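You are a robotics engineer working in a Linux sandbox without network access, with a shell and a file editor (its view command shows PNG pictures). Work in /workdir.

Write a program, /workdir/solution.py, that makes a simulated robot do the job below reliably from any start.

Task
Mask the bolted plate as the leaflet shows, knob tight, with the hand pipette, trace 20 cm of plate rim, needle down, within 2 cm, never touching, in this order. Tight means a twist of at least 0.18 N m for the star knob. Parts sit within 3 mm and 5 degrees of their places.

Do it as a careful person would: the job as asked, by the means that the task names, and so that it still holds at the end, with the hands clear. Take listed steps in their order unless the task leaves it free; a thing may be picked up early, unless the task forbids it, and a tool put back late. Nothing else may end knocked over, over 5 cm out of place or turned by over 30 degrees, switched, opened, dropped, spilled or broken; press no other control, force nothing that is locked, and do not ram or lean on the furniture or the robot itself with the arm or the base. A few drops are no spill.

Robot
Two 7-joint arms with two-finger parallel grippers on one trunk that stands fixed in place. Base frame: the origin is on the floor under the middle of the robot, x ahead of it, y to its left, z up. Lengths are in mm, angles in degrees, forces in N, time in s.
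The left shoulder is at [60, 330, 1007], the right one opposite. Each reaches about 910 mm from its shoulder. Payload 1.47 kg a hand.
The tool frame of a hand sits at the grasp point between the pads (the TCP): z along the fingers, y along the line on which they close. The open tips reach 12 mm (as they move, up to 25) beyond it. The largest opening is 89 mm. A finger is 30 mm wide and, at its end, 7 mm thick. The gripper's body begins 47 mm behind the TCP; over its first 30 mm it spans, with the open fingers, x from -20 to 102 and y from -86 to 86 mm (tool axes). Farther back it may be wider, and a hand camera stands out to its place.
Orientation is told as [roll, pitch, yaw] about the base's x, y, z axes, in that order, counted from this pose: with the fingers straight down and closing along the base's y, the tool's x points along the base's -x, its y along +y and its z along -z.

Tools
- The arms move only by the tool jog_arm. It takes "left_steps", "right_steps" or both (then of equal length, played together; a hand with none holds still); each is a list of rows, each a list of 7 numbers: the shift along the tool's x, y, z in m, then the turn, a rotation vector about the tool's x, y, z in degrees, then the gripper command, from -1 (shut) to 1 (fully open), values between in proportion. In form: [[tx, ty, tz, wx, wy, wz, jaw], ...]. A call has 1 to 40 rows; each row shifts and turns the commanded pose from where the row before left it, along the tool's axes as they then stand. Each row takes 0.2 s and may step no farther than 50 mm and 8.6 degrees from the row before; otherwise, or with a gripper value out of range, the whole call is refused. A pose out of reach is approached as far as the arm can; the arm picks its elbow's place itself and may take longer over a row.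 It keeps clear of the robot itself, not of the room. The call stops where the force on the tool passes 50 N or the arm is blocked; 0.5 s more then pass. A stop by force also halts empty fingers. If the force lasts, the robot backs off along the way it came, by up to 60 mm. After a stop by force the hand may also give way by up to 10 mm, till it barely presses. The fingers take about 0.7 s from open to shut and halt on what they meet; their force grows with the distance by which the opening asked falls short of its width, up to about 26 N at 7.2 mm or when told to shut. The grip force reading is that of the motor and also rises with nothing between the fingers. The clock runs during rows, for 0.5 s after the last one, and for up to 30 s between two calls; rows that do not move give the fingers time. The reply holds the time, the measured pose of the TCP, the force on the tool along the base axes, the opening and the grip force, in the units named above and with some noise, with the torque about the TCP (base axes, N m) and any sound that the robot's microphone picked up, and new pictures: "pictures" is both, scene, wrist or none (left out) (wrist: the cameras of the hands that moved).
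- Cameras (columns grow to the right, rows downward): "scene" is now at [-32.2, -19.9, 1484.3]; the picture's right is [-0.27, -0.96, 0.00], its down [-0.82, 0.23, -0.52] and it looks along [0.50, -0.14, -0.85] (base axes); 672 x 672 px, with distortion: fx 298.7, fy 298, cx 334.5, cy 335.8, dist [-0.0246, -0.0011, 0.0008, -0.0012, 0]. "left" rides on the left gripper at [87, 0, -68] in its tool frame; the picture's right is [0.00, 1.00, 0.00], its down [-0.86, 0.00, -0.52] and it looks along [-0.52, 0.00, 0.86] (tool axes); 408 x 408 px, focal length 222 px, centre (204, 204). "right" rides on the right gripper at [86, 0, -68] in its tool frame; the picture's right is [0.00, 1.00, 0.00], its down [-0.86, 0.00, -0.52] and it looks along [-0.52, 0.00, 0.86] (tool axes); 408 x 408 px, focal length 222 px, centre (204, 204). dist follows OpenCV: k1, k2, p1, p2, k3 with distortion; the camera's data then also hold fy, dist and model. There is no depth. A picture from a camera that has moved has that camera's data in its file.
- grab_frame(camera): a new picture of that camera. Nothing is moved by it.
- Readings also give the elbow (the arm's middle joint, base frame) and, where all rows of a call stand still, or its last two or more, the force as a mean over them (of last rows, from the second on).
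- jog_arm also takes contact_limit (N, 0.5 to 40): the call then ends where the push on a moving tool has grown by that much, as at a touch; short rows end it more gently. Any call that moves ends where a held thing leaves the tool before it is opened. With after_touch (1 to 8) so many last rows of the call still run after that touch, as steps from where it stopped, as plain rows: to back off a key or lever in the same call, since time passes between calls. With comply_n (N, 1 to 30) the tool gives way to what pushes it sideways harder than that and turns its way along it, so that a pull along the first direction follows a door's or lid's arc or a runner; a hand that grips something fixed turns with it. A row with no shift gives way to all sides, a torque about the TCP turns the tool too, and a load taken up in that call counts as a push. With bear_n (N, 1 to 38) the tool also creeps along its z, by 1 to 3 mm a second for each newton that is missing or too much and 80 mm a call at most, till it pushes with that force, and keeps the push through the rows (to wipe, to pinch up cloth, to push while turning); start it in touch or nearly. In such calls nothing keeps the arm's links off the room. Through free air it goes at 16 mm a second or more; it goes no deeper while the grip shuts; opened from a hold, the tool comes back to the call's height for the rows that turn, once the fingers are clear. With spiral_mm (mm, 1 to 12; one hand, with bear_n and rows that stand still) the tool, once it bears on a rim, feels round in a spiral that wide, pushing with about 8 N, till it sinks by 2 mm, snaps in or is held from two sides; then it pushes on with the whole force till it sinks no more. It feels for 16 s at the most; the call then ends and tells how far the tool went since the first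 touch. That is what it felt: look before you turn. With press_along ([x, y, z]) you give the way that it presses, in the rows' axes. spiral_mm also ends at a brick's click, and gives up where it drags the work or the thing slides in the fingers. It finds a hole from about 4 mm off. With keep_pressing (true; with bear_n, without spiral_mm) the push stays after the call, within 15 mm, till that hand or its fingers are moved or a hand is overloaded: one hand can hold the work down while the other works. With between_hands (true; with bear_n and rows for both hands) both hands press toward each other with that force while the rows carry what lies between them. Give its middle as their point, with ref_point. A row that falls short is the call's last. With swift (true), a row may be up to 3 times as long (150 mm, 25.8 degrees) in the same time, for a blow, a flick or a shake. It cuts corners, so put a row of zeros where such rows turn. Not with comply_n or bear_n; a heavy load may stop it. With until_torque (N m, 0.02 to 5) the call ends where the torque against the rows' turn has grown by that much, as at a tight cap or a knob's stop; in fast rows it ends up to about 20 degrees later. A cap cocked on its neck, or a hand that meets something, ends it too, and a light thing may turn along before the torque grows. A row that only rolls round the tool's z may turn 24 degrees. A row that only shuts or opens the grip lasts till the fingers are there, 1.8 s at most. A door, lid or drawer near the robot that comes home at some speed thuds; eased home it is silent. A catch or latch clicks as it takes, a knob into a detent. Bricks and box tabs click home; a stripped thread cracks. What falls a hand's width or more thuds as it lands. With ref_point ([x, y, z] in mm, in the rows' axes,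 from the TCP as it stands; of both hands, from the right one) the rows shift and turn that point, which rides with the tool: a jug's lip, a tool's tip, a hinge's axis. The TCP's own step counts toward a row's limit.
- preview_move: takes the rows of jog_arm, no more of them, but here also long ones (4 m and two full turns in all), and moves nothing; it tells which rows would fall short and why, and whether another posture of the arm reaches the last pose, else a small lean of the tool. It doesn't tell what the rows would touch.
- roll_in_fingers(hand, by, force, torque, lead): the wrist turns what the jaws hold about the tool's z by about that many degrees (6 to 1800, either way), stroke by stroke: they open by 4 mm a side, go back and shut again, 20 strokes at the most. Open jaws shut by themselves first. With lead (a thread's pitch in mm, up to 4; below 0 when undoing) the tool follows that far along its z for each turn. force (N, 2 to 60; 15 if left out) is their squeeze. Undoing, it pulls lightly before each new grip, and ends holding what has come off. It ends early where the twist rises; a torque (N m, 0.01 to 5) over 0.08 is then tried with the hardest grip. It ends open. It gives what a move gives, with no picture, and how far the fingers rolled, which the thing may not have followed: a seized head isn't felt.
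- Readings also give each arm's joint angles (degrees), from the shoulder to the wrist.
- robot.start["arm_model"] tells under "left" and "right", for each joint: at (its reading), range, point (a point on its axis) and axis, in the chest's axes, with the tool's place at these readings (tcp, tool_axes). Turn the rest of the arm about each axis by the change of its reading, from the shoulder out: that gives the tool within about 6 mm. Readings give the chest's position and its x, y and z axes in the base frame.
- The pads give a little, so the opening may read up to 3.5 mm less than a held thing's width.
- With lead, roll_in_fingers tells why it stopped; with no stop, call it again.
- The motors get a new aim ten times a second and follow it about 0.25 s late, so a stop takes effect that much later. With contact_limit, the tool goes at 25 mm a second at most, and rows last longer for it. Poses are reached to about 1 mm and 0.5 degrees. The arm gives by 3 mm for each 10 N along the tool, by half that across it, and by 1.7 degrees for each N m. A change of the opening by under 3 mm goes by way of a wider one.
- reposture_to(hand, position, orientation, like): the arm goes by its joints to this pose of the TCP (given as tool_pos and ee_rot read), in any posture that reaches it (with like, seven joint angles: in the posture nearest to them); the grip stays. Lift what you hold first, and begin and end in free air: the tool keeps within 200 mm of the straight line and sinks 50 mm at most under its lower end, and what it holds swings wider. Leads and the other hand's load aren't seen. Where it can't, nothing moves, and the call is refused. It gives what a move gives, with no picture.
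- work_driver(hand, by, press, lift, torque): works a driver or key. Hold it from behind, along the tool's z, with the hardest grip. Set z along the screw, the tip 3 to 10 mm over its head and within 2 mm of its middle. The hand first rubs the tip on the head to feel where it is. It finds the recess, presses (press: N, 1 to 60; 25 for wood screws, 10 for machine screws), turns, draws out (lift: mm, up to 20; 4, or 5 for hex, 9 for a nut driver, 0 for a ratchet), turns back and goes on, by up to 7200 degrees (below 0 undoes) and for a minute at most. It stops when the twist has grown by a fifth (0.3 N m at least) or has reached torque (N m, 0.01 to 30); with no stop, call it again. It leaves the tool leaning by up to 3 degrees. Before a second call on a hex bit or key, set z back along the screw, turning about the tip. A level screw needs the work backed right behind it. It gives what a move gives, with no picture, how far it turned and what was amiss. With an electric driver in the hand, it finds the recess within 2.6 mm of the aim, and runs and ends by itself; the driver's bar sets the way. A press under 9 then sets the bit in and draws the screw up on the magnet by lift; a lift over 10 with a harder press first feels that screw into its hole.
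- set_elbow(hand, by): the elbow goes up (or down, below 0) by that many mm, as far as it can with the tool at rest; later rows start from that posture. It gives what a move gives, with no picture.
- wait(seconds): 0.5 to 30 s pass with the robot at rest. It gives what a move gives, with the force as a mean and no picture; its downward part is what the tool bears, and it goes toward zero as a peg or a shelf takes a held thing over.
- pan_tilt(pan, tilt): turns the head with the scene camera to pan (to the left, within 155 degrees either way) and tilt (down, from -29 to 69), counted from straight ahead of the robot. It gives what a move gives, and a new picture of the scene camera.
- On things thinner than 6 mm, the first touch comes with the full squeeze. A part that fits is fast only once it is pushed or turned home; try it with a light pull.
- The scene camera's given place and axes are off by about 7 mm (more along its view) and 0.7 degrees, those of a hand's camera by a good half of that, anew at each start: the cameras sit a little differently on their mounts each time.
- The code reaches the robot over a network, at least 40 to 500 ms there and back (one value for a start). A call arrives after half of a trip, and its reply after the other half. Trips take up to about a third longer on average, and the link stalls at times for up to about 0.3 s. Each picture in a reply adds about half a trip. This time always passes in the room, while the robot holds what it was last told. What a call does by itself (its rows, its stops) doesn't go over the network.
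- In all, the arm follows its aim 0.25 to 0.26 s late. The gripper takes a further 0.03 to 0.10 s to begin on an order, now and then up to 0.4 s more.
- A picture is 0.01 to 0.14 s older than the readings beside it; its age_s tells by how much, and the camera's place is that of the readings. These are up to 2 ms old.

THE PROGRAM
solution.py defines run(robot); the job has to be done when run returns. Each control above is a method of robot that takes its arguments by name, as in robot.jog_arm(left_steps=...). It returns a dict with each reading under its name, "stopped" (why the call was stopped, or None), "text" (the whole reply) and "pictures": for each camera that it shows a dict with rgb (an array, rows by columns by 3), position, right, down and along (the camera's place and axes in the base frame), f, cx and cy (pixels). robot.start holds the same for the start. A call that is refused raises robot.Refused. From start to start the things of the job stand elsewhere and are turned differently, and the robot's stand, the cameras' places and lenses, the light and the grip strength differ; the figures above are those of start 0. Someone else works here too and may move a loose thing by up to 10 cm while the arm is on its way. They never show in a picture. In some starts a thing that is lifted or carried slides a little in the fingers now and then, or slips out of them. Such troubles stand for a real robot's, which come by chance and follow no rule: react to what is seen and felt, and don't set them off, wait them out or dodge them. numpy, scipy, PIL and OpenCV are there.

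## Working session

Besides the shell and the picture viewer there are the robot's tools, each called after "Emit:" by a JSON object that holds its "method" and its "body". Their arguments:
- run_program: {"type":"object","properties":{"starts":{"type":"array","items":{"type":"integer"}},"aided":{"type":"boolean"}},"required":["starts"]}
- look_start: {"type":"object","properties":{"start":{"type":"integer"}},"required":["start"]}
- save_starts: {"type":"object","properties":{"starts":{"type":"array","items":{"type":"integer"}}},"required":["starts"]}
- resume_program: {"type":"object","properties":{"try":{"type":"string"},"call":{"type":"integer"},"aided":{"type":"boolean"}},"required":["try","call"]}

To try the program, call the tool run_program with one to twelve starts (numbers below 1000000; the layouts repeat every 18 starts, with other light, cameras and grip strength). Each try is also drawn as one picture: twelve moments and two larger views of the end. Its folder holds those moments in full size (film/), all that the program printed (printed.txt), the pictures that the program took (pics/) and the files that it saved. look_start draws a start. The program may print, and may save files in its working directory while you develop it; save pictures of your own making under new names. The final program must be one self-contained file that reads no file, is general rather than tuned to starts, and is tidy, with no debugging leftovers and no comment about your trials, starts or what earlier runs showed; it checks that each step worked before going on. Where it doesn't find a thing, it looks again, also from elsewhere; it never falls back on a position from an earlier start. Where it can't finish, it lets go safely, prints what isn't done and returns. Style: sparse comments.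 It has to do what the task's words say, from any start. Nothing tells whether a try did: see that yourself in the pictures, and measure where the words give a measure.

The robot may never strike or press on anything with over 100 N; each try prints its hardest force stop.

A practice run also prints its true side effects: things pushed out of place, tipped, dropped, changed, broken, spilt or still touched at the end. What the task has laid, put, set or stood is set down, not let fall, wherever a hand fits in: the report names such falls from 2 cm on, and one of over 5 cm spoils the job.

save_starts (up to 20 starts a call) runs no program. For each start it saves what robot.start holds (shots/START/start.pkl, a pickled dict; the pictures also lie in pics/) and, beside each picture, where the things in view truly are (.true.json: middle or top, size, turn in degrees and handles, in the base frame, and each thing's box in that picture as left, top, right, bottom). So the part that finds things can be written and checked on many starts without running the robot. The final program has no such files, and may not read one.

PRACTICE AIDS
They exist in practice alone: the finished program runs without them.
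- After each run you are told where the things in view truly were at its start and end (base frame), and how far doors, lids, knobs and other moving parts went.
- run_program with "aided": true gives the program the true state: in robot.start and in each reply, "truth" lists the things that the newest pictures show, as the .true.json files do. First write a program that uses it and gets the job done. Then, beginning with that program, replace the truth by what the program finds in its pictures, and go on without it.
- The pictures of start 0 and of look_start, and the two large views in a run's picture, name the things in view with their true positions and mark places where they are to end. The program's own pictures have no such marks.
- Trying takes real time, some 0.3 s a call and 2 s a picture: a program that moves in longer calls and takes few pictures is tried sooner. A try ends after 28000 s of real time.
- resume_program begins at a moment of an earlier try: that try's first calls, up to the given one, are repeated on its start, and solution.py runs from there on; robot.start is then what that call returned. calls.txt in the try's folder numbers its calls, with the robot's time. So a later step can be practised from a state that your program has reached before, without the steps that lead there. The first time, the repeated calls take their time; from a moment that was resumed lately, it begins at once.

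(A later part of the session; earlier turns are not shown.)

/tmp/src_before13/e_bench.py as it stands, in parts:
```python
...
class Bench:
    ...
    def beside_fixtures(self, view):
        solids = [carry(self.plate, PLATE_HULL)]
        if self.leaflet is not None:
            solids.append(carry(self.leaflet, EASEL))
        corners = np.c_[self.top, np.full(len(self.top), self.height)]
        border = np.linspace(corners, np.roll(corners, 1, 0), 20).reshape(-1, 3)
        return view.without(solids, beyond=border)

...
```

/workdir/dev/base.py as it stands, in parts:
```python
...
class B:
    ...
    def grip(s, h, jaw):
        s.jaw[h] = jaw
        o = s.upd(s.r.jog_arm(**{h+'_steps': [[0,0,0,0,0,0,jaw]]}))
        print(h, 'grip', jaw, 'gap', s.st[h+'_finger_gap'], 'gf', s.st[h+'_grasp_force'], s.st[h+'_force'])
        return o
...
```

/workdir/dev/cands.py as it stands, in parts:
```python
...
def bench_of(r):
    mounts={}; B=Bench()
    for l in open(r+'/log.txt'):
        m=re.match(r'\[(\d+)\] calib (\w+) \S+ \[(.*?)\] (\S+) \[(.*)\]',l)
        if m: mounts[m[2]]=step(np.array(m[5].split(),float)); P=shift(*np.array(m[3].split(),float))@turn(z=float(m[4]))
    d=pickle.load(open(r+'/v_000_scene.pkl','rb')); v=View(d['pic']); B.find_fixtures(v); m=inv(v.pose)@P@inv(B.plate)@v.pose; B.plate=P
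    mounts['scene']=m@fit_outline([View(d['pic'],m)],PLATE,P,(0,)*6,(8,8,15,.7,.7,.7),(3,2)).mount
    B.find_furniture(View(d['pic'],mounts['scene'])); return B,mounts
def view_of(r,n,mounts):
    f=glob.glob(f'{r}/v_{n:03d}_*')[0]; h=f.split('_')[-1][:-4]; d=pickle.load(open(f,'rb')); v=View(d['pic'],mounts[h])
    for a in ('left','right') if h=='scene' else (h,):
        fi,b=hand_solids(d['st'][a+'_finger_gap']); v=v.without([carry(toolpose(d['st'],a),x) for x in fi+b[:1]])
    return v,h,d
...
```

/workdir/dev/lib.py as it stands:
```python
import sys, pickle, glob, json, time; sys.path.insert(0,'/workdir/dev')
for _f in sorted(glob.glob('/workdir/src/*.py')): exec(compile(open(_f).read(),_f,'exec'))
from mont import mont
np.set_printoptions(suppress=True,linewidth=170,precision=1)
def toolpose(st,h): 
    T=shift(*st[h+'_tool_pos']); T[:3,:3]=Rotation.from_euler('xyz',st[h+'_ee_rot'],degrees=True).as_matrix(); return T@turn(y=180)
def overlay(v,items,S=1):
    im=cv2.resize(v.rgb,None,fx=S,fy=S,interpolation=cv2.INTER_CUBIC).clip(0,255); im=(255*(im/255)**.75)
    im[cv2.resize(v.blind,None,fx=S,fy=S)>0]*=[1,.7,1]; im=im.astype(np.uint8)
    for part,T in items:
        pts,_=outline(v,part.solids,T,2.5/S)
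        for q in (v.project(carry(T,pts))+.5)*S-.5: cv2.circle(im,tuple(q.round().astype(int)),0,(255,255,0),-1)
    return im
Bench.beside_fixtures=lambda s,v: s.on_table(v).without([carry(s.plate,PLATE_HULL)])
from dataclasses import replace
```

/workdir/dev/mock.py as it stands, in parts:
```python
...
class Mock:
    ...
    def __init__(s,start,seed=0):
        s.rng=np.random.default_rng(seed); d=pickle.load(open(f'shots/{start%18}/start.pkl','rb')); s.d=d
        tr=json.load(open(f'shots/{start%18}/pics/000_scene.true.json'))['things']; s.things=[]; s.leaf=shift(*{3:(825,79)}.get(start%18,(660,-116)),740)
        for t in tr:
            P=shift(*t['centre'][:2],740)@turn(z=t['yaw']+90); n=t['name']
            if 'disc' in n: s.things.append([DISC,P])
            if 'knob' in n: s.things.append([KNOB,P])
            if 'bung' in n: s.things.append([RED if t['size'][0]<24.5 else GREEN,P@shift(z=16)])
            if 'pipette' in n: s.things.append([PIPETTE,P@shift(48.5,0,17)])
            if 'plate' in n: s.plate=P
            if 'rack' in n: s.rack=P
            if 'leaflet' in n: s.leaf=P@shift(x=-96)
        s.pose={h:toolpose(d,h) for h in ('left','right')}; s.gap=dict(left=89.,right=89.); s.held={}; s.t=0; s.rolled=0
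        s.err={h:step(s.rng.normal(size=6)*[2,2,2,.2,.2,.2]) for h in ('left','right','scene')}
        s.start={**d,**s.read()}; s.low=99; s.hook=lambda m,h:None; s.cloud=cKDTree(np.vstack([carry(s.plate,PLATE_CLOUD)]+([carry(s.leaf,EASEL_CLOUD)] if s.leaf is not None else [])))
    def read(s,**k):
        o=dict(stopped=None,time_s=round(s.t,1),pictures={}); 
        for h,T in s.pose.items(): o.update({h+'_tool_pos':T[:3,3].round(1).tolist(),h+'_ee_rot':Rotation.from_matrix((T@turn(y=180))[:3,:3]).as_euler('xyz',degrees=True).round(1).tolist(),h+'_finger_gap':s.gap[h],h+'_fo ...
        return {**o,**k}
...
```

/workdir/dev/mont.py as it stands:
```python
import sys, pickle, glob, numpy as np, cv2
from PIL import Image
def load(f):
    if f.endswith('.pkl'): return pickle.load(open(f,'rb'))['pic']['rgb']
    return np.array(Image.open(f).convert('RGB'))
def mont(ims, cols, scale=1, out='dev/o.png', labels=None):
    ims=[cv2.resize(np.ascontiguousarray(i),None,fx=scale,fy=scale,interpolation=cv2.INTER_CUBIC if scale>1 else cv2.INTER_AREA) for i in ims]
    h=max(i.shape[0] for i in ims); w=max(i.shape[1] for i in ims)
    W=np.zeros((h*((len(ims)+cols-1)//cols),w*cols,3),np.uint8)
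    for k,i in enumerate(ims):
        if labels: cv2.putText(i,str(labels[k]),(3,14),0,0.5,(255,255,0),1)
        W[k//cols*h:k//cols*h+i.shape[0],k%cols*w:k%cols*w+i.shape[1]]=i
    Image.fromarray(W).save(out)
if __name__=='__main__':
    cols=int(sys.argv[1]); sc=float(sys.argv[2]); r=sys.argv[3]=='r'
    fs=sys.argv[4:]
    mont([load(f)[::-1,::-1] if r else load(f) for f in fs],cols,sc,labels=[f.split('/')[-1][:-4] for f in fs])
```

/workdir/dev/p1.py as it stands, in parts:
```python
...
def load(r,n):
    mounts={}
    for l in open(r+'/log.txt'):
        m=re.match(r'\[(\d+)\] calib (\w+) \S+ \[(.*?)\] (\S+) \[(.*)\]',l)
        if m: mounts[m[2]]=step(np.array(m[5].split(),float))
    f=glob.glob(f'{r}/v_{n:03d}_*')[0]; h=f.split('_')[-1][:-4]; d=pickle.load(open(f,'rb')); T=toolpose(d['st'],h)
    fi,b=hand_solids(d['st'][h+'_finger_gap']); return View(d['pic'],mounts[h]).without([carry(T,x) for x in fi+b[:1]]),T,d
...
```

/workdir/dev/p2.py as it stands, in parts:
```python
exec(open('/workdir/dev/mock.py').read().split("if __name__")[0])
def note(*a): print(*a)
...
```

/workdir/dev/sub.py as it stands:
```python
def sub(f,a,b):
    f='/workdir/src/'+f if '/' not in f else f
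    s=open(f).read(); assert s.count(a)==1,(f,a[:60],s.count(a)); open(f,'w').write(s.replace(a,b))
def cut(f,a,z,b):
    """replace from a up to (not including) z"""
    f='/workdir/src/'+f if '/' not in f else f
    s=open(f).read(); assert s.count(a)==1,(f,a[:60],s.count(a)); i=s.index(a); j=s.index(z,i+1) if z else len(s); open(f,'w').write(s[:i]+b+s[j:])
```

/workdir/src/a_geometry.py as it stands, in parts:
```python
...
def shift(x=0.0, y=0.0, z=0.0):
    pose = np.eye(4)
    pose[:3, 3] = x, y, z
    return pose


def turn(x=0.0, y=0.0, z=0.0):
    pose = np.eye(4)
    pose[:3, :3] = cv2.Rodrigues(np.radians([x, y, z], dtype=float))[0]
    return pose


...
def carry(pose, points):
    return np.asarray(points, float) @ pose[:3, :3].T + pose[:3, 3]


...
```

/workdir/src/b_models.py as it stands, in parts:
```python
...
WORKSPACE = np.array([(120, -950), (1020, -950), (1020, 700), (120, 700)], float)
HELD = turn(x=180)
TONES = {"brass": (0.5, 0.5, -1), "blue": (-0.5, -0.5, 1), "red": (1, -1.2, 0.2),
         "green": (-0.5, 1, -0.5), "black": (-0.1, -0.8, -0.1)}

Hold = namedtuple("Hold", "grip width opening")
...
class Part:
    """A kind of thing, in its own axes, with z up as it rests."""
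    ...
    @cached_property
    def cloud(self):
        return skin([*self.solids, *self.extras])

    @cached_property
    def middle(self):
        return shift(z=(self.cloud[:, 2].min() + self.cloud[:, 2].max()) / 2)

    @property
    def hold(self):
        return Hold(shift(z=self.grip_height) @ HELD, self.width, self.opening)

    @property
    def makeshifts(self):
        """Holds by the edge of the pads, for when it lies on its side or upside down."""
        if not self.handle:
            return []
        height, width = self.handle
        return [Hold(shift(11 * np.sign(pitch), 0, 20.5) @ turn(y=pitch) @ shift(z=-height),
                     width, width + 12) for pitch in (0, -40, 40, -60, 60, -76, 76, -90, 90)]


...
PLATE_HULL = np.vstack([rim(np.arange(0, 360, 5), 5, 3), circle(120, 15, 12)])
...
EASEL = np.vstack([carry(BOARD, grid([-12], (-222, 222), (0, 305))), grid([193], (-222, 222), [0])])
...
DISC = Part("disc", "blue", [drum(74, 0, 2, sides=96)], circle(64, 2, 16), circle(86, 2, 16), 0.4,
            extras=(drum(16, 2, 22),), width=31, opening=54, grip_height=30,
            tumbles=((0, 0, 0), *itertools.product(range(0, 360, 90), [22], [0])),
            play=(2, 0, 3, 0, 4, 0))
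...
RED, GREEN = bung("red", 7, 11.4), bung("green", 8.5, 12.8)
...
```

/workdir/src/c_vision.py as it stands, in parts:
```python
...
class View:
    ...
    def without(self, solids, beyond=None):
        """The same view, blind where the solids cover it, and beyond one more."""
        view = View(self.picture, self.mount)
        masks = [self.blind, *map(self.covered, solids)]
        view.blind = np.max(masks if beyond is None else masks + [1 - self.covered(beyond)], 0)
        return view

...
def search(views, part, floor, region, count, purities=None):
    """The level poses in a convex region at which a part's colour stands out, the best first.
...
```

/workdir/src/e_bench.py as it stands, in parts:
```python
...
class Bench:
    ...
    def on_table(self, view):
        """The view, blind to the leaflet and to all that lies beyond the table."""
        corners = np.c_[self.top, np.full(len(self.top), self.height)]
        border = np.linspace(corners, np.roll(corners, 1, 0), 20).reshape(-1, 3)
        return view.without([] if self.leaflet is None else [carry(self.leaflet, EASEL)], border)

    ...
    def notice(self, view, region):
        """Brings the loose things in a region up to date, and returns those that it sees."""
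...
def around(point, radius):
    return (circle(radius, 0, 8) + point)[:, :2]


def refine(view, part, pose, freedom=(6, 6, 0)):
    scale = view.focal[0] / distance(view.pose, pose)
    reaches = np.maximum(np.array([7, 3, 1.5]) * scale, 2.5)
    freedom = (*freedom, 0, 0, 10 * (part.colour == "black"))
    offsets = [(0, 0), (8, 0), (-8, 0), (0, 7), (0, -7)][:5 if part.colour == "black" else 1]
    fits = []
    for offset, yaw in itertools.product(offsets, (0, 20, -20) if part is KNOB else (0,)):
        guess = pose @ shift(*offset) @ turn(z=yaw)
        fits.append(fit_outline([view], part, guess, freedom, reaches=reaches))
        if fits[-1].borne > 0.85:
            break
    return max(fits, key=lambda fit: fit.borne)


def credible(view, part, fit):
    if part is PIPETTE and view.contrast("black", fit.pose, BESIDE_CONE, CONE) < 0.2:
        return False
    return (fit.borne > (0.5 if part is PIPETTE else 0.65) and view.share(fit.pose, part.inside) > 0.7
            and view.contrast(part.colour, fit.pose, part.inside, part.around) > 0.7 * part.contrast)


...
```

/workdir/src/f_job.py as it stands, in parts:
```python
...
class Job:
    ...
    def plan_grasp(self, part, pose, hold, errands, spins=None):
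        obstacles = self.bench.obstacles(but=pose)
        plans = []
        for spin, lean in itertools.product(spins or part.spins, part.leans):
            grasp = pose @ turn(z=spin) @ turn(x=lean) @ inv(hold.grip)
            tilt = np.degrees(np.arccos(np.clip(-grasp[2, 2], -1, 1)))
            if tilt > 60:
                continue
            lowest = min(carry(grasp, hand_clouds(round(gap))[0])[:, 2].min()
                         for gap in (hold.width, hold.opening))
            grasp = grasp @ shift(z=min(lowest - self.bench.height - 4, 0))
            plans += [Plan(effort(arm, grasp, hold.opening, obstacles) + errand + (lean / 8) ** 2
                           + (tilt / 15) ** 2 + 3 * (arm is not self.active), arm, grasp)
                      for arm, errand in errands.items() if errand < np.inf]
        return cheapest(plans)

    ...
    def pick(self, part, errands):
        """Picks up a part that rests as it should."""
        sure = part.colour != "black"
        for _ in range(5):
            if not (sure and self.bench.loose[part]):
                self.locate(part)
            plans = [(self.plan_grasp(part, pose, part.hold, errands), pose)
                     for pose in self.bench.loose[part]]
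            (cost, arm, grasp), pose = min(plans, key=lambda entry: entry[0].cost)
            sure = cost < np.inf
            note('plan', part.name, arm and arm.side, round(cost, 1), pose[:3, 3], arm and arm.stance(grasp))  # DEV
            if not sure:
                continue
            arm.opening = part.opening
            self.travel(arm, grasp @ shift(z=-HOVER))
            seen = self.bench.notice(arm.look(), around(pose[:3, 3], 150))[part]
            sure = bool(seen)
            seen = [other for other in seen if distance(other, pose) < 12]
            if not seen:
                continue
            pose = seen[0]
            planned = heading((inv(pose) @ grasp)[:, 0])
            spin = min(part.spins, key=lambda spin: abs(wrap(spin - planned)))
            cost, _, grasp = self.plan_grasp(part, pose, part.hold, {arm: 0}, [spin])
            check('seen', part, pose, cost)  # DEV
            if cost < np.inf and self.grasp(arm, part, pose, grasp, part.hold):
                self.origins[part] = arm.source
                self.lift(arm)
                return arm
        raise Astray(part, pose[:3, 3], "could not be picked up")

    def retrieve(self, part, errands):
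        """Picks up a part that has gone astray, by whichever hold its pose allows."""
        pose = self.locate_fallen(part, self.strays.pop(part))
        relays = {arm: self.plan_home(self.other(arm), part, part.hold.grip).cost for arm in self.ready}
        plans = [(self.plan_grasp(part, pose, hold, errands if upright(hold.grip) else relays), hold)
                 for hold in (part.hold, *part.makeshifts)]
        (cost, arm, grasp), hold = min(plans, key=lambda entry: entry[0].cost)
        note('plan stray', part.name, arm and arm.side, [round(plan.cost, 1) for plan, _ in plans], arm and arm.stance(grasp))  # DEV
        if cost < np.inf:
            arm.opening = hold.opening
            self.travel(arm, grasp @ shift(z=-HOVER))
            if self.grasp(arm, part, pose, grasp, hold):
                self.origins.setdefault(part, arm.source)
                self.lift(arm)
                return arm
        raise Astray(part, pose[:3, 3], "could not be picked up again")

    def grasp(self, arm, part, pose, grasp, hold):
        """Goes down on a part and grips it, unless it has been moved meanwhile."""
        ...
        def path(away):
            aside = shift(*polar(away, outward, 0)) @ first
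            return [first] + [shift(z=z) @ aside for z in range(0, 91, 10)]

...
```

View /workdir/runs/016_start16/film.png

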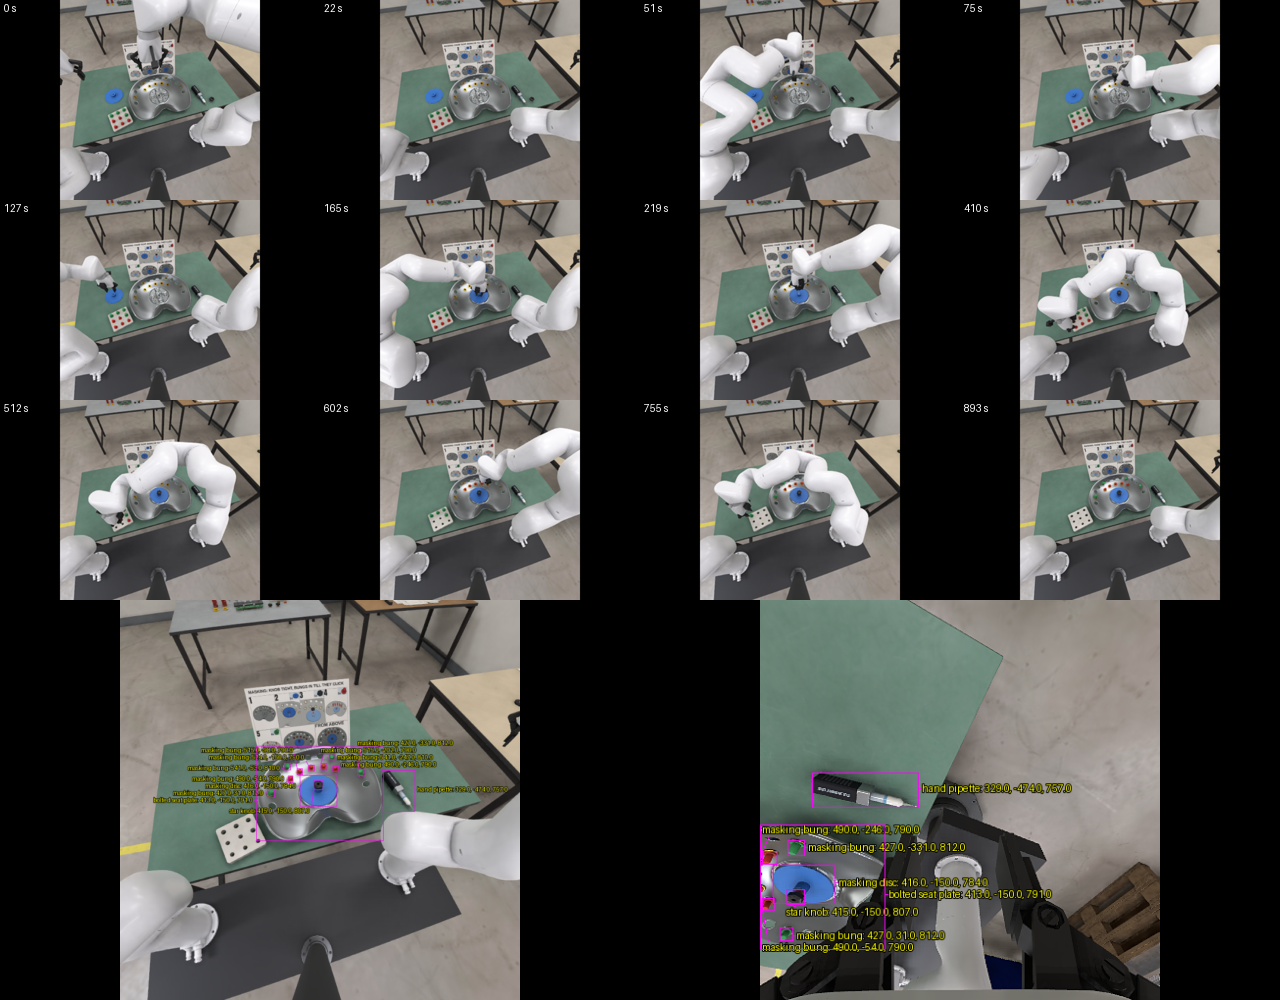

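```bash
cd /workdir && sed -n 60,120p dev/mock.py; awk '/PIC 37 /,/PIC 41 /' runs/016_start30/log.txt | grep '^\[' | cut -c1-170; python3 - <<'E'
import pickle,json
for n in range(18):
    d=pickle.load(open(f'/workdir/shots/{n}/start.pkl','rb')); tr=json.load(open(f'/workdir/shots/{n}/pics/000_scene.true.json'))['things']
    print(n,d['head pan, tilt'],d['chest position'],{t['name'].split()[-1]:(*t['centre'][:2],t['yaw']) for t in tr if 'bung' not in t['name'] and 'plate' not in t['name']})
E
```

```text
        return s.read()
    def set_elbow(s,**k): return s.read()
    def wait(s,**k): return s.read()
    def pan_tilt(s,**k): return s.grab_frame('scene')
    def grab_frame(s,camera):
        p=dict(s.d['pictures'][camera])
        if camera!='scene':
            C=shift(87,0,-68); C[:3,:3]=np.transpose([[0,1,0],[-.856,0,-.517],[-.517,0,.856]]); C=s.pose[camera]@C
            p.update(position=C[:3,3],right=C[:3,0],down=C[:3,1],along=C[:3,2])
        v=View(p,s.err[camera]); n=len(p['rgb']); im=np.full((n*2,n*2,3),(130,122,118),np.uint8)
        def fill(pts,col): cv2.fillConvexPoly(im,cv2.convexHull((((v.project(pts)+.5)*2-.5).clip(-9000,9000)*16).round().astype(np.int32)),col,shift=4)
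        fill(carry(s.plate,grid(np.linspace(-215,470,20),np.linspace(-640,640,30),[0])),(90,130,105))
        if s.leaf is not None: fill(carry(s.leaf@BOARD,grid([0],(-210,210),(0,297))),(190,188,185))
        fill(carry(s.rack,grid((-72,72),(-72,72),(0,16))),(180,178,175))
        COL=dict(blue=(50,100,200),black=(35,35,38),red=(170,40,40),green=(30,140,60))
        def draw(ths):
            for part,P in ths:
                for x in part.extras: fill(carry(P,x),(200,200,200) if part is PIPETTE else COL[part.colour])
                for x in part.solids: fill(carry(P,x),COL[part.colour])
        draw([t for t in s.things if t[1][2,3]<762]); fill(carry(s.plate,rim(np.arange(0,360,5))),(140,140,142))
        for x in PLATE.solids: fill(carry(s.plate,x),(190,145,50))
        draw(sorted([t for t in s.things if t[1][2,3]>=762],key=lambda t:t[1][2,3]))
        if camera!='scene':
            for x in hand_solids(s.gap[camera])[0]: fill(carry(s.pose[camera],x),(20,20,20))
        p['rgb']=cv2.GaussianBlur(cv2.resize(im,(n,n),interpolation=cv2.INTER_AREA),(0,0),.6)
        tr=[dict(name=a.name,centre=carry(P,_MID[a.name.split()[-1]]),tilt=0,foot_top_z=[0,0]) for a,P in s.things]
        return s.read(pictures={camera:p},truth=tr)
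if __name__=='__main__':
    for st in map(int,sys.argv[1:]):
        os.chdir('/workdir'); m=Mock(st,st); os.makedirs(f'/tmp/mock{st}',exist_ok=True); os.chdir(f'/tmp/mock{st}')
        try: run(m)
        except Trouble as e: print('TROUBLE',e)
        print(st,'lowest clearance',round(m.low,1))
[38]   left red bung 0.91 [ 0.  -0.5  1.2]
[38] plan red bung left inf [252.6 189.6 755.6] [238.2 -36.1 785.1   0.    0.   36.1]
[39] plan red bung right 4.8 [252.  192.5 755.6] [556.7  69.8 785.1   0.    0.   20.2]
[40]   seen red bung [253.4 191.6 761.6] err [ 1.4 -0.4 -0.4] 0.0
[41]   close red bung [252.7 190.8 761.6] err [ 0.7 -1.2 -0.4] 89.0 -0.8 -1.0 -1.9
0 [-15.9, 58.5] [0.1, 0.1, 1007.2] {'disc': (495.0, 219.0, -85.0), 'knob': (416.0, -610.0, -111.0), 'pipette': (343.0, -444.0, -90.0), 'rack': (319.0, 235.0, -89.0), 'leaflet': (732.0, 76.0, -102.0)}
1 [-20.4, 52.9] [-0.0, -0.0, 1007.0] {'disc': (553.0, 181.0, -95.0), 'knob': (315.0, -593.0, -88.0), 'pipette': (478.0, -518.0, -127.0), 'rack': (324.0, 181.0, -87.0), 'leaflet': (749.0, -123.0, -90.0)}
2 [-12.8, 57.8] [-0.0, 0.1, 1006.9] {'disc': (482.0, 218.0, -90.0), 'knob': (396.0, -565.0, -96.0), 'pipette': (479.0, -445.0, -67.0), 'rack': (313.0, 185.0, -91.0), 'leaflet': (716.0, -26.0, -98.0)}
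3 [-10.7, 52.0] [-0.0, 0.0, 1007.0] {'disc': (702.0, 202.0, -93.0), 'knob': (471.0, -553.0, -120.0), 'pipette': (658.0, -402.0, -78.0), 'rack': (463.0, 215.0, -98.0)}
4 [-22.4, 55.4] [-0.1, -0.1, 1007.1] {'disc': (615.0, 48.0, -74.0), 'knob': (330.0, -646.0, -99.0), 'pipette': (555.0, -652.0, -72.0), 'rack': (366.0, 19.0, -102.0), 'leaflet': (738.0, -329.0, -110.0)}
5 [-14.3, 58.1] [0.2, -0.0, 1006.9] {'disc': (571.0, 217.0, -57.0), 'knob': (350.0, -603.0, -98.0), 'pipette': (348.0, -462.0, -73.0), 'leaflet': (746.0, -168.0, -93.0), 'rack': (295.0, 155.0, -88.0)}
6 [-14.3, 59.0] [0.0, 0.1, 1007.0] {'disc': (489.0, 162.0, -102.0), 'knob': (245.0, -436.0, -70.0), 'pipette': (469.0, -443.0, -114.0), 'rack': (300.0, 187.0, -88.0), 'leaflet': (725.0, -33.0, -100.0)}
7 [-12.9, 58.0] [0.1, 0.3, 1007.0] {'disc': (493.0, 226.0, -77.0), 'knob': (416.0, -575.0, -106.0), 'pipette': (459.0, -509.0, -85.0), 'rack': (304.0, 204.0, -84.0), 'leaflet': (735.0, 4.0, -84.0)}
8 [-9.5, 57.8] [-0.1, -0.2, 1006.9] {'disc': (538.0, 194.0, -92.0), 'knob': (278.0, -440.0, -89.0), 'pipette': (473.0, -489.0, -91.0), 'leaflet': (755.0, -148.0, -97.0), 'rack': (300.0, 201.0, -96.0)}
9 [-9.5, 57.9] [-0.0, 0.0, 1007.1] {'disc': (525.0, 232.0, -61.0), 'knob': (331.0, -487.0, -68.0), 'pipette': (487.0, -480.0, -114.0), 'leaflet': (664.0, -111.0, -102.0), 'rack': (324.0, 247.0, -84.0)}
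10 [-12.0, 57.9] [0.2, -0.0, 1007.1] {'disc': (516.0, 213.0, -100.0), 'knob': (383.0, -547.0, -103.0), 'pipette': (340.0, -478.0, -97.0), 'leaflet': (746.0, -127.0, -94.0), 'rack': (322.0, 244.0, -101.0)}
11 [-12.7, 57.9] [0.0, 0.0, 1007.1] {'disc': (617.0, 208.0, -90.0), 'knob': (420.0, -554.0, -65.0), 'pipette': (461.0, -434.0, -57.0), 'rack': (311.0, 211.0, -109.0)}
12 [-14.1, 59.2] [0.2, 0.1, 1007.0] {'disc': (512.0, 129.0, -91.0), 'knob': (270.0, -530.0, -84.0), 'pipette': (440.0, -471.0, -72.0), 'rack': (296.0, 244.0, -85.0)}
13 [-10.0, 58.5] [-0.1, 0.1, 1007.1] {'disc': (548.0, 166.0, -116.0), 'knob': (249.0, -452.0, -54.0), 'pipette': (448.0, -443.0, -59.0), 'rack': (316.0, 248.0, -76.0), 'leaflet': (705.0, -176.0, -80.0)}
14 [-13.8, 57.5] [0.0, -0.1, 1007.0] {'disc': (507.0, 192.0, -85.0), 'knob': (418.0, -589.0, -117.0), 'pipette': (339.0, -466.0, -97.0), 'rack': (327.0, 202.0, -95.0), 'leaflet': (737.0, -13.0, -86.0)}
15 [-16.2, 59.5] [0.0, -0.1, 1007.0] {'disc': (564.0, 171.0, -118.0), 'knob': (394.0, -583.0, -64.0), 'pipette': (378.0, -461.0, -118.0), 'rack': (297.0, 220.0, -95.0), 'leaflet': (661.0, -175.0, -88.0)}
16 [-16.0, 58.8] [0.0, 0.2, 1007.0] {'disc': (533.0, 208.0, -113.0), 'knob': (274.0, -556.0, -96.0), 'pipette': (328.0, -476.0, -82.0), 'rack': (309.0, 172.0, -75.0)}
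17 [-16.4, 57.9] [0.2, 0.0, 1007.1] {'disc': (566.0, 227.0, -107.0), 'knob': (341.0, -606.0, -126.0), 'pipette': (476.0, -444.0, -101.0), 'leaflet': (693.0, -146.0, -108.0), 'rack': (314.0, 200.0, -76.0)}
```

```bash
cd /workdir && python3 - <<'E'
import sys; sys.path.insert(0,'dev')
from sub import *
sub('/workdir/dev/mock.py',"        s.pose={h:toolpose","""        dx,dy,dr=eval(os.environ.get('STAND','0,0,0')); M=shift(413+dx,-150+dy)@turn(z=dr)@shift(-413,150)
        s.plate,s.rack,s.leaf=M@s.plate,M@s.rack,M@s.leaf; s.things=[[a,M@P] for a,P in s.things]
        s.pose={h:toolpose""")
sub('/workdir/dev/mock.py',"os.makedirs(f'/tmp/mock{st}',exist_ok=True); os.chdir(f'/tmp/mock{st}')","D=f'/tmp/mock{st}_'+os.environ.get('STAND',''); os.makedirs(D,exist_ok=True); os.chdir(D)")
sub('/workdir/dev/mock.py',"print(st,'lowest","print(st,os.environ.get('STAND',''),'lowest")
E
export OMP_NUM_THREADS=1 OPENBLAS_NUM_THREADS=1
printf '%s\n' "0 150,-150,0" "5 200,0,0" "9 0,150,0" "7 100,150,10" "12 -50,0,0" "15 50,-200,-10" "11 150,100,0" "13 0,-100,15" | xargs -P2 -L1 bash -c 'STAND=$1 python3 dev/mock.py $0 > /tmp/mock_$0.out 2>&1'; cat /tmp/mock_*.out
```

```text
Still running in the background as job /tmp/bash_jobs.1000/fe1f54768656 (pid 5661).
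```

```bash
cat /tmp/bash_jobs.1000/fe1f54768656/stdout | cut -c1-200; for d in /tmp/mock*_*,*; do echo $d $(grep -E '^\[.*(plan|trace )' $d/log.txt | awk '{ if ($2=="trace") printf "T%.1f ", $3; else {for(i=1;i<=NF;i++) if($i=="left"||$i=="right"||$i=="None") printf "%s%s ", substr($i,1,1), $(i+1)} }'); done
```

```text
Trying again: the red bung could not be picked up.
cpu 221 sim 532.4 pics 87
0 150,-150,0 lowest clearance 14.4
cpu 161 sim 453.0 pics 70
11 150,100,0 lowest clearance 14.7
cpu 154 sim 484.0 pics 73
12 -50,0,0 lowest clearance 17.7
cpu 148 sim 431.4 pics 70
13 0,-100,15 lowest clearance 17.6
cpu 133 sim 424.0 pics 69
15 50,-200,-10 lowest clearance 17.4
Trying again: the disc could not be picked up.
Trying again: the disc could not be picked up again.
Trying again: the disc could not be picked up again.
Trying again: the disc could not be picked up again.
Stopped: the disc could not be picked up again. Not done: put the disc on, tighten the knob, click a red bung into ring 1, click a red bung into ring 2, click a red bung into ring 3, click a red bung 
cpu 49 sim 198.0 pics 39
5 200,0,0 lowest clearance 25.0
Trying again: the red bung could not be picked up.
cpu 204 sim 509.0 pics 84
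7 100,150,10 lowest clearance 17.6
cpu 136 sim 467.4 pics 69
9 0,150,0 lowest clearance 17.6
/tmp/mock0_150,-150,0 r14.8 r4.1 r2.1 r1.9 r1.9 r1.8 r1.8 r1.8 r1.8 r1.8 r1.8 r[np.float64(1.8), r2.7 r2.7 r1.8 r4.2 r5.7 T2.2
/tmp/mock11_150,100,0 l18.2 r0.0 l5.6 l2.0 l3.1 l1.8 l4.2 l3.0 l3.0 l1.9 l7.1 r14.1 T1.2
/tmp/mock12_-50,0,0 l1.2 r1.9 r2.1 r2.0 r1.9 r2.4 r6.8 r5.5 l6.3 l4.4 l6.8 r1.3 T3.1
/tmp/mock13_0,-100,15 r0.5 r0.0 r2.1 r1.9 r1.9 r1.8 r1.8 r6.4 r6.1 r1.8 r1.8 r10.8 T1.0
/tmp/mock15_50,-200,-10 r4.6 r0.0 r2.1 r1.9 r1.9 r1.8 r1.8 r3.0 r3.2 r1.8 r1.8 r0.0 T5.1
/tmp/mock5_200,0,0 rinf rinf rinf rinf rinf r[np.float64(inf)] r[np.float64(inf)] r[np.float64(inf)] r[np.float64(inf)]
/tmp/mock7_100,150,10 l3.5 r0.0 r4.6 l5.0 l2.3 l5.8 l1.9 l1.9 l1.9 l1.9 l1.9 l[np.float64(1.9), l7.5 l3.1 l2.8 l1.8 l1.8 r0.0 T1.2
/tmp/mock9_0,150,0 l3.5 r0.6 l5.3 l2.4 l5.8 l2.4 l7.9 l8.4 l3.1 l2.9 l1.9 l2.3 r0.0 T9.2
```

```bash
cd /workdir && grep -E '^\[' /tmp/mock0_150,-150,0/log.txt | grep -B22 -A8 AGAIN | cut -c1-150; grep -E '^\[' /tmp/mock7_100,150,10/log.txt | grep -B8 -A4 AGAIN | cut -c1-150
```

```text
[27]   lined [ 0. -0.]
[27]   press 9 [-0.  0.  0.] ['snap'] [0. 0. 0.]
[28]   left red bung 0.98 [0.4 0.  0.9]
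[28] plan red bung right 1.9 [422.   36.2 756. ] [514.8  45.3 785.5   0.    0.  -15.3]
[29]   seen red bung [422.   36.1 762. ] err [ 0.   0.1 -0. ] 0.0
[30]   close red bung [422.1  36.2 762. ] err [ 0.1  0.2 -0. ] 96.9 0.3 -0.0 0.0
[31]   gauge [ 0.2  0.1 -0.8] 0.99 gap 13.5 true [-0.2 -0.1 -0. ] tilt 0 vs 22.6
[31]   lined [-0.  0.]
[31]   press 9 [ 0.1  0.  -0. ] ['snap'] [0. 0. 0.]
[32]   left red bung 0.98 [0.4 0.  1. ]
[32] plan red bung right 1.8 [469.  85. 756.] [582.5  45.4 785.5   0.    0.   -0.4]
[33]   seen red bung [469.   85.1 762. ] err [-0.   0.1 -0. ] 0.0
[34]   close red bung [469.1  85.2 762. ] err [ 0.1  0.2 -0. ] 97.1 0.1 0.0 0.0
[35]   gauge [ 0.2  0.2 -0.6] 0.98 gap 13.5 true [-0.1 -0.   0. ] tilt 0 vs 20.2
[35]   lined [-0. -0.]
[35]   press 9 [-0. -0. -0.] ['snap'] [0. 0. 0.]
[36]   left red bung 0.98 [0.3 0.  0.9]
[36] plan red bung right 1.8 [468.1 133.  756. ] [617.1  48.6 785.5   0.    0.  -18.6]
[39] plan red bung right 1.8 [468. 133. 756.] [617.   48.6 785.5   0.    0.  -18.6]
[42] plan red bung right 1.8 [468. 133. 756.] [617.   48.6 785.5   0.    0.  -18.6]
[45] plan red bung right 1.8 [468. 133. 756.] [617.   48.6 785.5   0.    0.  -18.6]
[48] plan red bung right 1.8 [468. 133. 756.] [617.   48.6 785.5   0.    0.  -18.6]
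[49] AGAIN the red bung could not be picked up
[55] fallen red bung [468. 133. 740.] [468.  133.  756.   -0.    0.1 100. ]
[55] plan stray red bung right [np.float64(1.8), inf, inf, inf, inf, inf, inf, inf, inf, inf] [617.   48.6 785.5  -0.1  -0.   -6.6]
[56]   close red bung [468.1 133.2 762. ] err [0.1 0.2 0. ] 97.4 0.2 -0.1 -0.0
[57]   gauge [ 0.2  0.  -0.7] 0.99 gap 13.5 true [-0.2 -0.  -0.1] tilt 0 vs 20.2
[57]   lined [0.1 0.1]
[57]   press 9 [-0. -0.  0.] ['snap'] [0. 0. 0.]
[58]   left red bung 0.99 [ 0.3 -0.   0.9]
[58] plan green bung right 2.7 [469.9  37.2 756. ] [550.2  41.8 785.5   0.    0.  -11.8]
[32]   lined [-0. -0.]
[32]   press 9 [ 0.   0.  -0.1] ['snap'] [0. 0. 0.]
[33]   left red bung 0.98 [0.3 0.  0.9]
[33] plan red bung left 1.9 [344.2 329.7 756.1] [284.1  -0.1 785.6   0.    0.   15.1]
[35] plan red bung left 1.9 [344.1 329.5 756.1] [284.   -0.2 785.6   0.    0.   15.2]
[37] plan red bung left 1.9 [344.1 329.5 756.1] [284.   -0.2 785.6   0.    0.   15.2]
[39] plan red bung left 1.9 [344.1 329.6 756.1] [284.   -0.2 785.6   0.    0.   15.2]
[41] plan red bung left 1.9 [344.1 329.5 756.1] [284.   -0.2 785.6   0.    0.   15.2]
[42] AGAIN the red bung could not be picked up
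[48] fallen red bung [344.1 329.5 740.1] [344.2 329.7 756.1  -0.1  -0.3 100. ]
[48] plan stray red bung left [np.float64(1.9), inf, inf, inf, inf, inf, inf, inf, inf, inf] [284.1  -0.1 785.6   0.2  -0.1   7.7]
[49]   close red bung [344.4 329.8 762.1] err [0.2 0.1 0.1] 97.5 0.2 0.1 -0.0
[50]   gauge [ 0.2  0.1 -0.6] 0.99 gap 13.5 true [-0.2  0.  -0.2] tilt 0 vs 20.2
```

```bash
cd /workdir && cp /tmp/mock0_150,-150,0/v_036_* /tmp/a.pkl; cp /tmp/mock7_100,150,10/v_033_* /tmp/b.pkl; python3 dev/mont.py 2 1.2 n /tmp/a.pkl /tmp/b.pkl
```

```text
(no output)
```

View /workdir/dev/o.png

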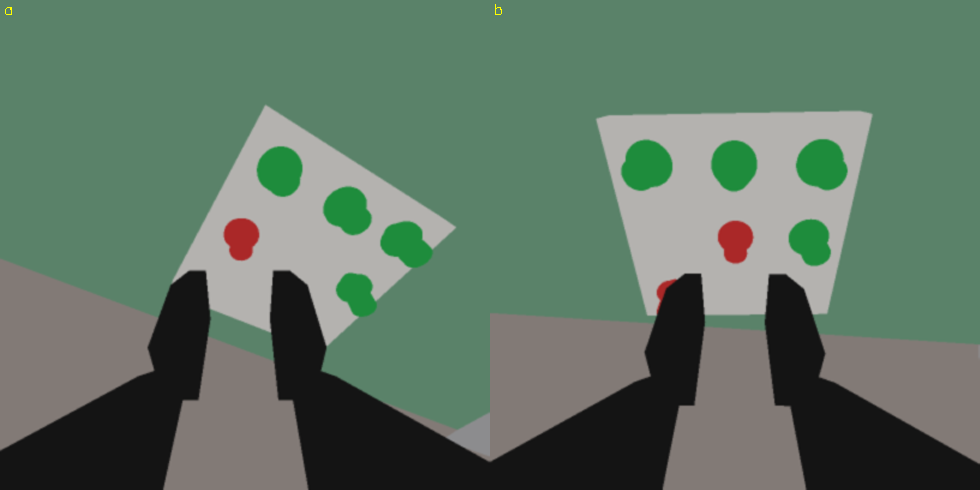

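```bash
cd /workdir && cat > /tmp/t.py <<'E'
exec(open('/workdir/dev/cands.py').read().split("if __name__")[0])
ims=[]
for r,n in (('/tmp/mock0_150,-150,0',36),('/tmp/mock7_100,150,10',33)):
    B,m=bench_of(r); v,h,d=view_of(r,n,m)
    for w in (v.without([carry(B.plate,PLATE_HULL)]),v.without([carry(B.leaflet,EASEL)]) if B.leaflet is not None else v,B.on_table(v)): ims.append(overlay(w,[]))
    w=B.beside_fixtures(v); reg=around(toolpose(d['st'],h)[:3,3],150)
    print(B.top.round(),[(p[:3,3],round(refine(w,RED,p).borne,2),credible(w,RED,refine(w,RED,p))) for p in search([w],RED,B.height+16,reg,4)])
mont(ims,3,.7)
E
python3 /tmp/t.py
```

```text
[[ 355. -935.]
 [1015. -935.]
 [1015.  330.]
 [ 355.  330.]] [(array([467.8, 135.9, 756. ]), np.float64(0.97), np.True_), (array([494.8,  33.9, 756. ]), np.float64(0.15), np.False_), (array([527.8, 111.9, 756. ]), np.float64(0.24), np.False_), (array([527.8,  66.9, 756. ]), np.float64(0.24), np.False_)]
[[ 197.  588.]
 [ 417. -663.]
 [1080. -547.]
 [ 861.  704.]] [(array([344.5, 329.9, 756.1]), np.float64(0.97), np.True_), (array([296.5, 368.9, 756.1]), np.float64(0.2), np.False_), (array([377.5, 281.9, 756.1]), np.float64(0.28), np.False_), (array([395.5, 320.9, 756.1]), np.float64(0.22), np.False_)]
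```

View /workdir/dev/o.png

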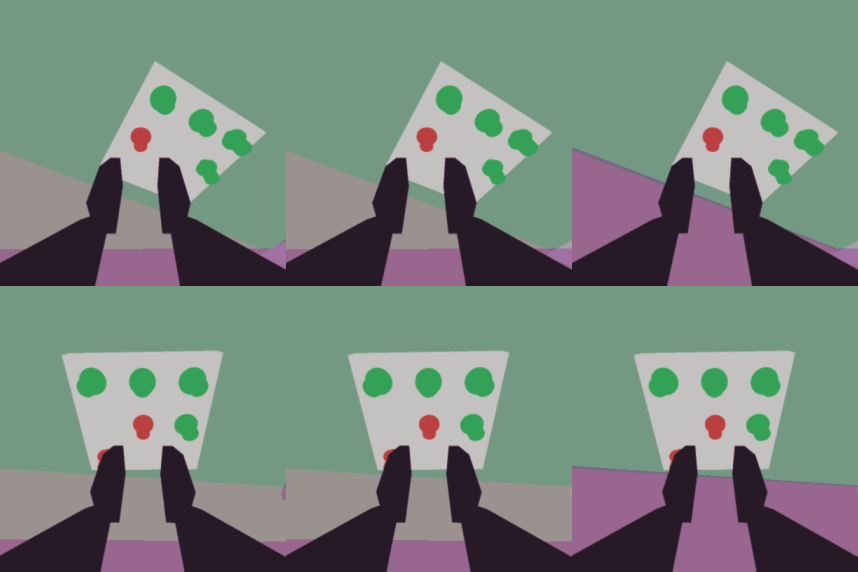

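```bash
cd /workdir && cat > /tmp/t.py <<'E'
exec(open('/workdir/dev/cands.py').read().split("if __name__")[0])
for r,n in (('/tmp/mock0_150,-150,0',36),('/tmp/mock7_100,150,10',33)):
    B,m=bench_of(r); v,h,d=view_of(r,n,m); at=toolpose(d['st'],h)[:3,3]
    for dx in (0,.3,.6,1,1.5,2):
        s=B.notice(v,around(at+dx,150)); print(dx,{p.name:[q[:3,3].round(1).tolist() for q in s[p]] for p in s if p is not GREEN})
    w=B.beside_fixtures(v)
    for dx in (0,.3,.6,1,1.5,2): print([(p[:3,3],round(refine(w,RED,p).borne,2)) for p in search([w],RED,B.height+16,around(at+dx,150),4)])
E
python3 /tmp/t.py; grep -n -A14 '^\[36\] plan' /tmp/mock0_150,-150,0/log.txt | cut -c1-140
```

```text
0 {'disc': [], 'pipette': [], 'knob': [], 'red bung': [[468.2, 133.0, 756.0]]}
0.3 {'disc': [], 'pipette': [], 'knob': [], 'red bung': []}
0.6 {'disc': [], 'pipette': [], 'knob': [], 'red bung': []}
1 {'disc': [], 'pipette': [], 'knob': [], 'red bung': []}
1.5 {'disc': [], 'pipette': [], 'knob': [], 'red bung': []}
2 {'disc': [], 'pipette': [], 'knob': [], 'red bung': [[468.2, 133.0, 756.0]]}
[(array([467.8, 135.9, 756. ]), np.float64(0.97)), (array([494.8,  33.9, 756. ]), np.float64(0.15)), (array([527.8, 111.9, 756. ]), np.float64(0.24)), (array([527.8,  66.9, 756. ]), np.float64(0.24))]
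[(array([480.1, 136.2, 756. ]), np.float64(0.16)), (array([495.1,  34.2, 756. ]), np.float64(0.27)), (array([528.1, 112.2, 756. ]), np.float64(0.24)), (array([528.1,  67.2, 756. ]), np.float64(0.24))]
[(array([480.4, 136.5, 756. ]), np.float64(0.16)), (array([495.4,  34.5, 756. ]), np.float64(0.27)), (array([528.4,  67.5, 756. ]), np.float64(0.24)), (array([528.4, 112.5, 756. ]), np.float64(0.24))]
[(array([480.8, 136.9, 756. ]), np.float64(0.16)), (array([495.8,  31.9, 756. ]), np.float64(0.15)), (array([528.8,  64.9, 756. ]), np.float64(0.24)), (array([528.8, 112.9, 756. ]), np.float64(0.24))]
[(array([481.3, 137.4, 756. ]), np.float64(0.16)), (array([496.3,  32.4, 756. ]), np.float64(0.16)), (array([529.3,  65.4, 756. ]), np.float64(0.24)), (array([526.3, 110.4, 756. ]), np.float64(0.24))]
[(array([466.8, 134.9, 756. ]), np.float64(0.97)), (array([496.8,  32.9, 756. ]), np.float64(0.16)), (array([526.8, 110.9, 756. ]), np.float64(0.24)), (array([529.8,  65.9, 756. ]), np.float64(0.24))]
0 {'disc': [], 'pipette': [], 'knob': [], 'red bung': [[344.1, 329.7, 756.1]]}
0.3 {'disc': [], 'pipette': [], 'knob': [], 'red bung': [[344.1, 329.7, 756.1]]}
0.6 {'disc': [], 'pipette': [], 'knob': [], 'red bung': [[344.1, 329.7, 756.1]]}
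1 {'disc': [], 'pipette': [], 'knob': [], 'red bung': [[344.1, 329.7, 756.1]]}
1.5 {'disc': [], 'pipette': [], 'knob': [], 'red bung': [[344.1, 329.7, 756.1]]}
2 {'disc': [], 'pipette': [], 'knob': [], 'red bung': []}
[(array([344.5, 329.9, 756.1]), np.float64(0.97)), (array([296.5, 368.9, 756.1]), np.float64(0.2)), (array([377.5, 281.9, 756.1]), np.float64(0.28)), (array([395.5, 320.9, 756.1]), np.float64(0.22))]
[(array([344.8, 330.2, 756.1]), np.float64(0.97)), (array([296.8, 369.2, 756.1]), np.float64(0.2)), (array([380.8, 291.2, 756.1]), np.float64(0.15)), (array([395.8, 321.2, 756.1]), np.float64(0.22))]
[(array([345.1, 330.5, 756.1]), np.float64(0.97)), (array([294.1, 369.5, 756.1]), np.float64(0.28)), (array([381.1, 291.5, 756.1]), np.float64(0.15)), (array([396.1, 321.5, 756.1]), np.float64(0.23))]
[(array([345.5, 330.9, 756.1]), np.float64(0.97)), (array([297.5, 366.9, 756.1]), np.float64(0.19)), (array([381.5, 291.9, 756.1]), np.float64(0.15)), (array([396.5, 321.9, 756.1]), np.float64(0.21))]
[(array([340. , 328.4, 756.1]), np.float64(0.97)), (array([298. , 367.4, 756.1]), np.float64(0.19)), (array([394. , 322.4, 756.1]), np.float64(0.22)), (array([382. , 292.4, 756.1]), np.float64(0.15))]
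[(array([355.5, 334.9, 756.1]), np.float64(0.47)), (array([298.5, 367.9, 756.1]), np.float64(0.2)), (array([397.5, 319.9, 756.1]), np.float64(0.22)), (array([379.5, 289.9, 756.1]), np.float64(0.16))]
175:[36] plan red bung right 1.8 [468.1 133.  756. ] [617.1  48.6 785.5   0.    0.  -18.6]
176-jog_arm r 13  t 238.0 [467.8, 132.9, 840.4] [0.0, -0.1, -150.0] F [0, 0, 0] gap 30.0 q [0, 0, 0, 0, 0, 0, 0]  
177-PIC 36 right
178-jog_arm r 34  t 245.8 [221.0, -674.5, 1079.7] [-0.0, 0.0, 115.0] F [0, 0, 0] gap 30.0 q [0, 0, 0, 0, 0, 0, 0]  
179-PIC 37 scene
180-jog_arm r 34  t 253.6 [468.8, 132.6, 926.3] [0.0, 0.0, -131.5] F [0, 0, 0] gap 30.0 q [0, 0, 0, 0, 0, 0, 0]  
181-jog_arm r 1  t 254.8 [468.8, 132.6, 926.3] [0.0, 0.0, -131.5] F [0, 0, 0] gap 89.0 q [0, 0, 0, 0, 0, 0, 0]  
182-PIC 38 right
183-[39] plan red bung right 1.8 [468. 133. 756.] [617.   48.6 785.5   0.    0.  -18.6]
184-jog_arm r 5  t 256.8 [468.0, 133.1, 840.4] [0.0, 0.0, -150.0] F [0, 0, 0] gap 30.0 q [0, 0, 0, 0, 0, 0, 0]  
185-PIC 39 right
186-jog_arm r 34  t 264.6 [221.1, -674.5, 1079.8] [-0.0, 0.0, 115.0] F [0, 0, 0] gap 30.0 q [0, 0, 0, 0, 0, 0, 0]  
187-PIC 40 scene
188-jog_arm r 34  t 272.4 [468.7, 132.6, 926.2] [0.0, 0.0, -131.5] F [0, 0, 0] gap 30.0 q [0, 0, 0, 0, 0, 0, 0]  
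189-jog_arm r 1  t 273.6 [468.7, 132.6, 926.2] [0.0, 0.0, -131.5] F [0, 0, 0] gap 89.0 q [0, 0, 0, 0, 0, 0, 0]  
```

```bash
cd /workdir && python3 - <<'E'
import sys; sys.path.insert(0,'dev')
from sub import *
sub('e_bench.py','''    offsets = [(0, 0), (8, 0), (-8, 0), (0, 7), (0, -7)][:5 if part.colour == "black" else 1]
''','''    offsets = (0, 0), (8, 0), (-8, 0), (0, 7), (0, -7)
''')
sub('b_models.py','''    @property
    def hold(self):
        return Hold(shift(z=self.grip_height) @ HELD, self.width, self.opening)
''','''    @property
    def holds(self):
        """Straight from above, or else slanted for a longer reach."""
        return [Hold(shift(z=self.grip_height - 24 + abs(pitch) / 4) @ turn(y=180 + pitch) @ turn(z=180) @ shift(z=-24),
                     self.width, self.opening) for pitch in (0, 20, -20)]

    @property
    def hold(self):
        return self.holds[0]
''')
E
python3 - <<'E'
exec(open('/workdir/dev/lib.py').read())
print(shift(z=30)@HELD); print(DISC.hold.grip.round(2))
E
```

```text
[[ 1.  0.  0.  0.]
 [ 0. -1. -0.  0.]
 [ 0.  0. -1. 30.]
 [ 0.  0.  0.  1.]]
[[ 1.  0.  0. -0.]
 [ 0. -1.  0.  0.]
 [ 0.  0. -1. 30.]
 [ 0.  0.  0.  1.]]
```

```bash
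cd /workdir && python3 - <<'E'
import sys; sys.path.insert(0,'dev')
from sub import *
cut('b_models.py','''        return [Hold(shift(z=self.grip_height - 24 + abs''','''    @property
    def hold(self)''','''        beyond = self.grip_height - TIPS
        return [Hold(shift(z=TIPS) @ turn(y=pitch) @ shift(z=beyond + abs(pitch) / 4) @ HELD,
                     self.width, self.opening) for pitch in (0, 20, -20)]

''')
sub('b_models.py','HELD = turn(x=180)\n','HELD = turn(x=180)\nTIPS = 24.0\n')
sub('b_models.py','shift(11 * np.sign(pitch), 0, 20.5)','shift(11 * np.sign(pitch), 0, TIPS - 3.5)')
cut('f_job.py','''            plans = [(self.plan_grasp(part, pose, part.hold, errands), pose)''','''            sure = cost < np.inf''','''            plans = []
            for hold in part.holds:
                if all(plan.cost > 12 for plan, _, _ in plans):
                    plans += [(self.plan_grasp(part, pose, hold, errands), pose, hold)
                              for pose in self.bench.loose[part]]
            (cost, arm, grasp), pose, hold = min(plans, key=lambda entry: entry[0].cost)
''')
sub('f_job.py','self.plan_grasp(part, pose, part.hold, {arm: 0}, [spin])','self.plan_grasp(part, pose, hold, {arm: 0}, [spin])')
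sub('f_job.py','self.grasp(arm, part, pose, grasp, part.hold):\n                self.origins[part]','self.grasp(arm, part, pose, grasp, hold):\n                self.origins[part]')
sub('f_job.py','for hold in (part.hold, *part.makeshifts)]','for hold in part.holds + part.makeshifts]')
E
cat > dev/x3.py <<'E'

_holds = Part.holds.fget
Part.hold = property(lambda s: _holds(s)[0])
Part.holds = property(lambda s: _holds(s)[1:])
E
export OMP_NUM_THREADS=1 OPENBLAS_NUM_THREADS=1
printf '%s\n' "0 150,-150,0" "5 200,0,0" | xargs -P2 -L1 bash -c 'STAND=$1 python3 dev/mock.py $0 2>&1 | cut -c1-200';  for d in /tmp/mock[05]_*,*; do echo $d $(grep -E '^\[.*(plan|trace )' $d/log.txt | awk '{ if ($2=="trace") printf "T%.1f ", $3; else {for(i=1;i<=NF;i++) if($i=="left"||$i=="right"||$i=="None") printf "%s%s ", substr($i,1,1), $(i+1)} }'); done; bash dev/build.sh dev/x3.py
```

```text
Trying again: the disc could not be picked up.
Trying again: the disc could not be picked up again.
Trying again: the disc could not be picked up again.
Trying again: the disc could not be picked up again.
Stopped: the disc could not be picked up again. Not done: put the disc on, tighten the knob, click a red bung into ring 1, click a red bung into ring 2, click a red bung into ring 3, click a red bung 
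cpu 54 sim 198.0 pics 39
5 200,0,0 lowest clearance 25.0
cpu 129 sim 427.4 pics 69
0 150,-150,0 lowest clearance 14.6
/tmp/mock0_150,-150,0 r11.0 r4.1 r2.1 r1.9 r1.9 r1.8 r1.8 r2.7 r2.7 r1.8 r4.2 r5.7 T2.2
/tmp/mock5_200,0,0 rinf rinf rinf rinf rinf r[np.float64(inf), r[np.float64(inf), r[np.float64(inf), r[np.float64(inf),
```

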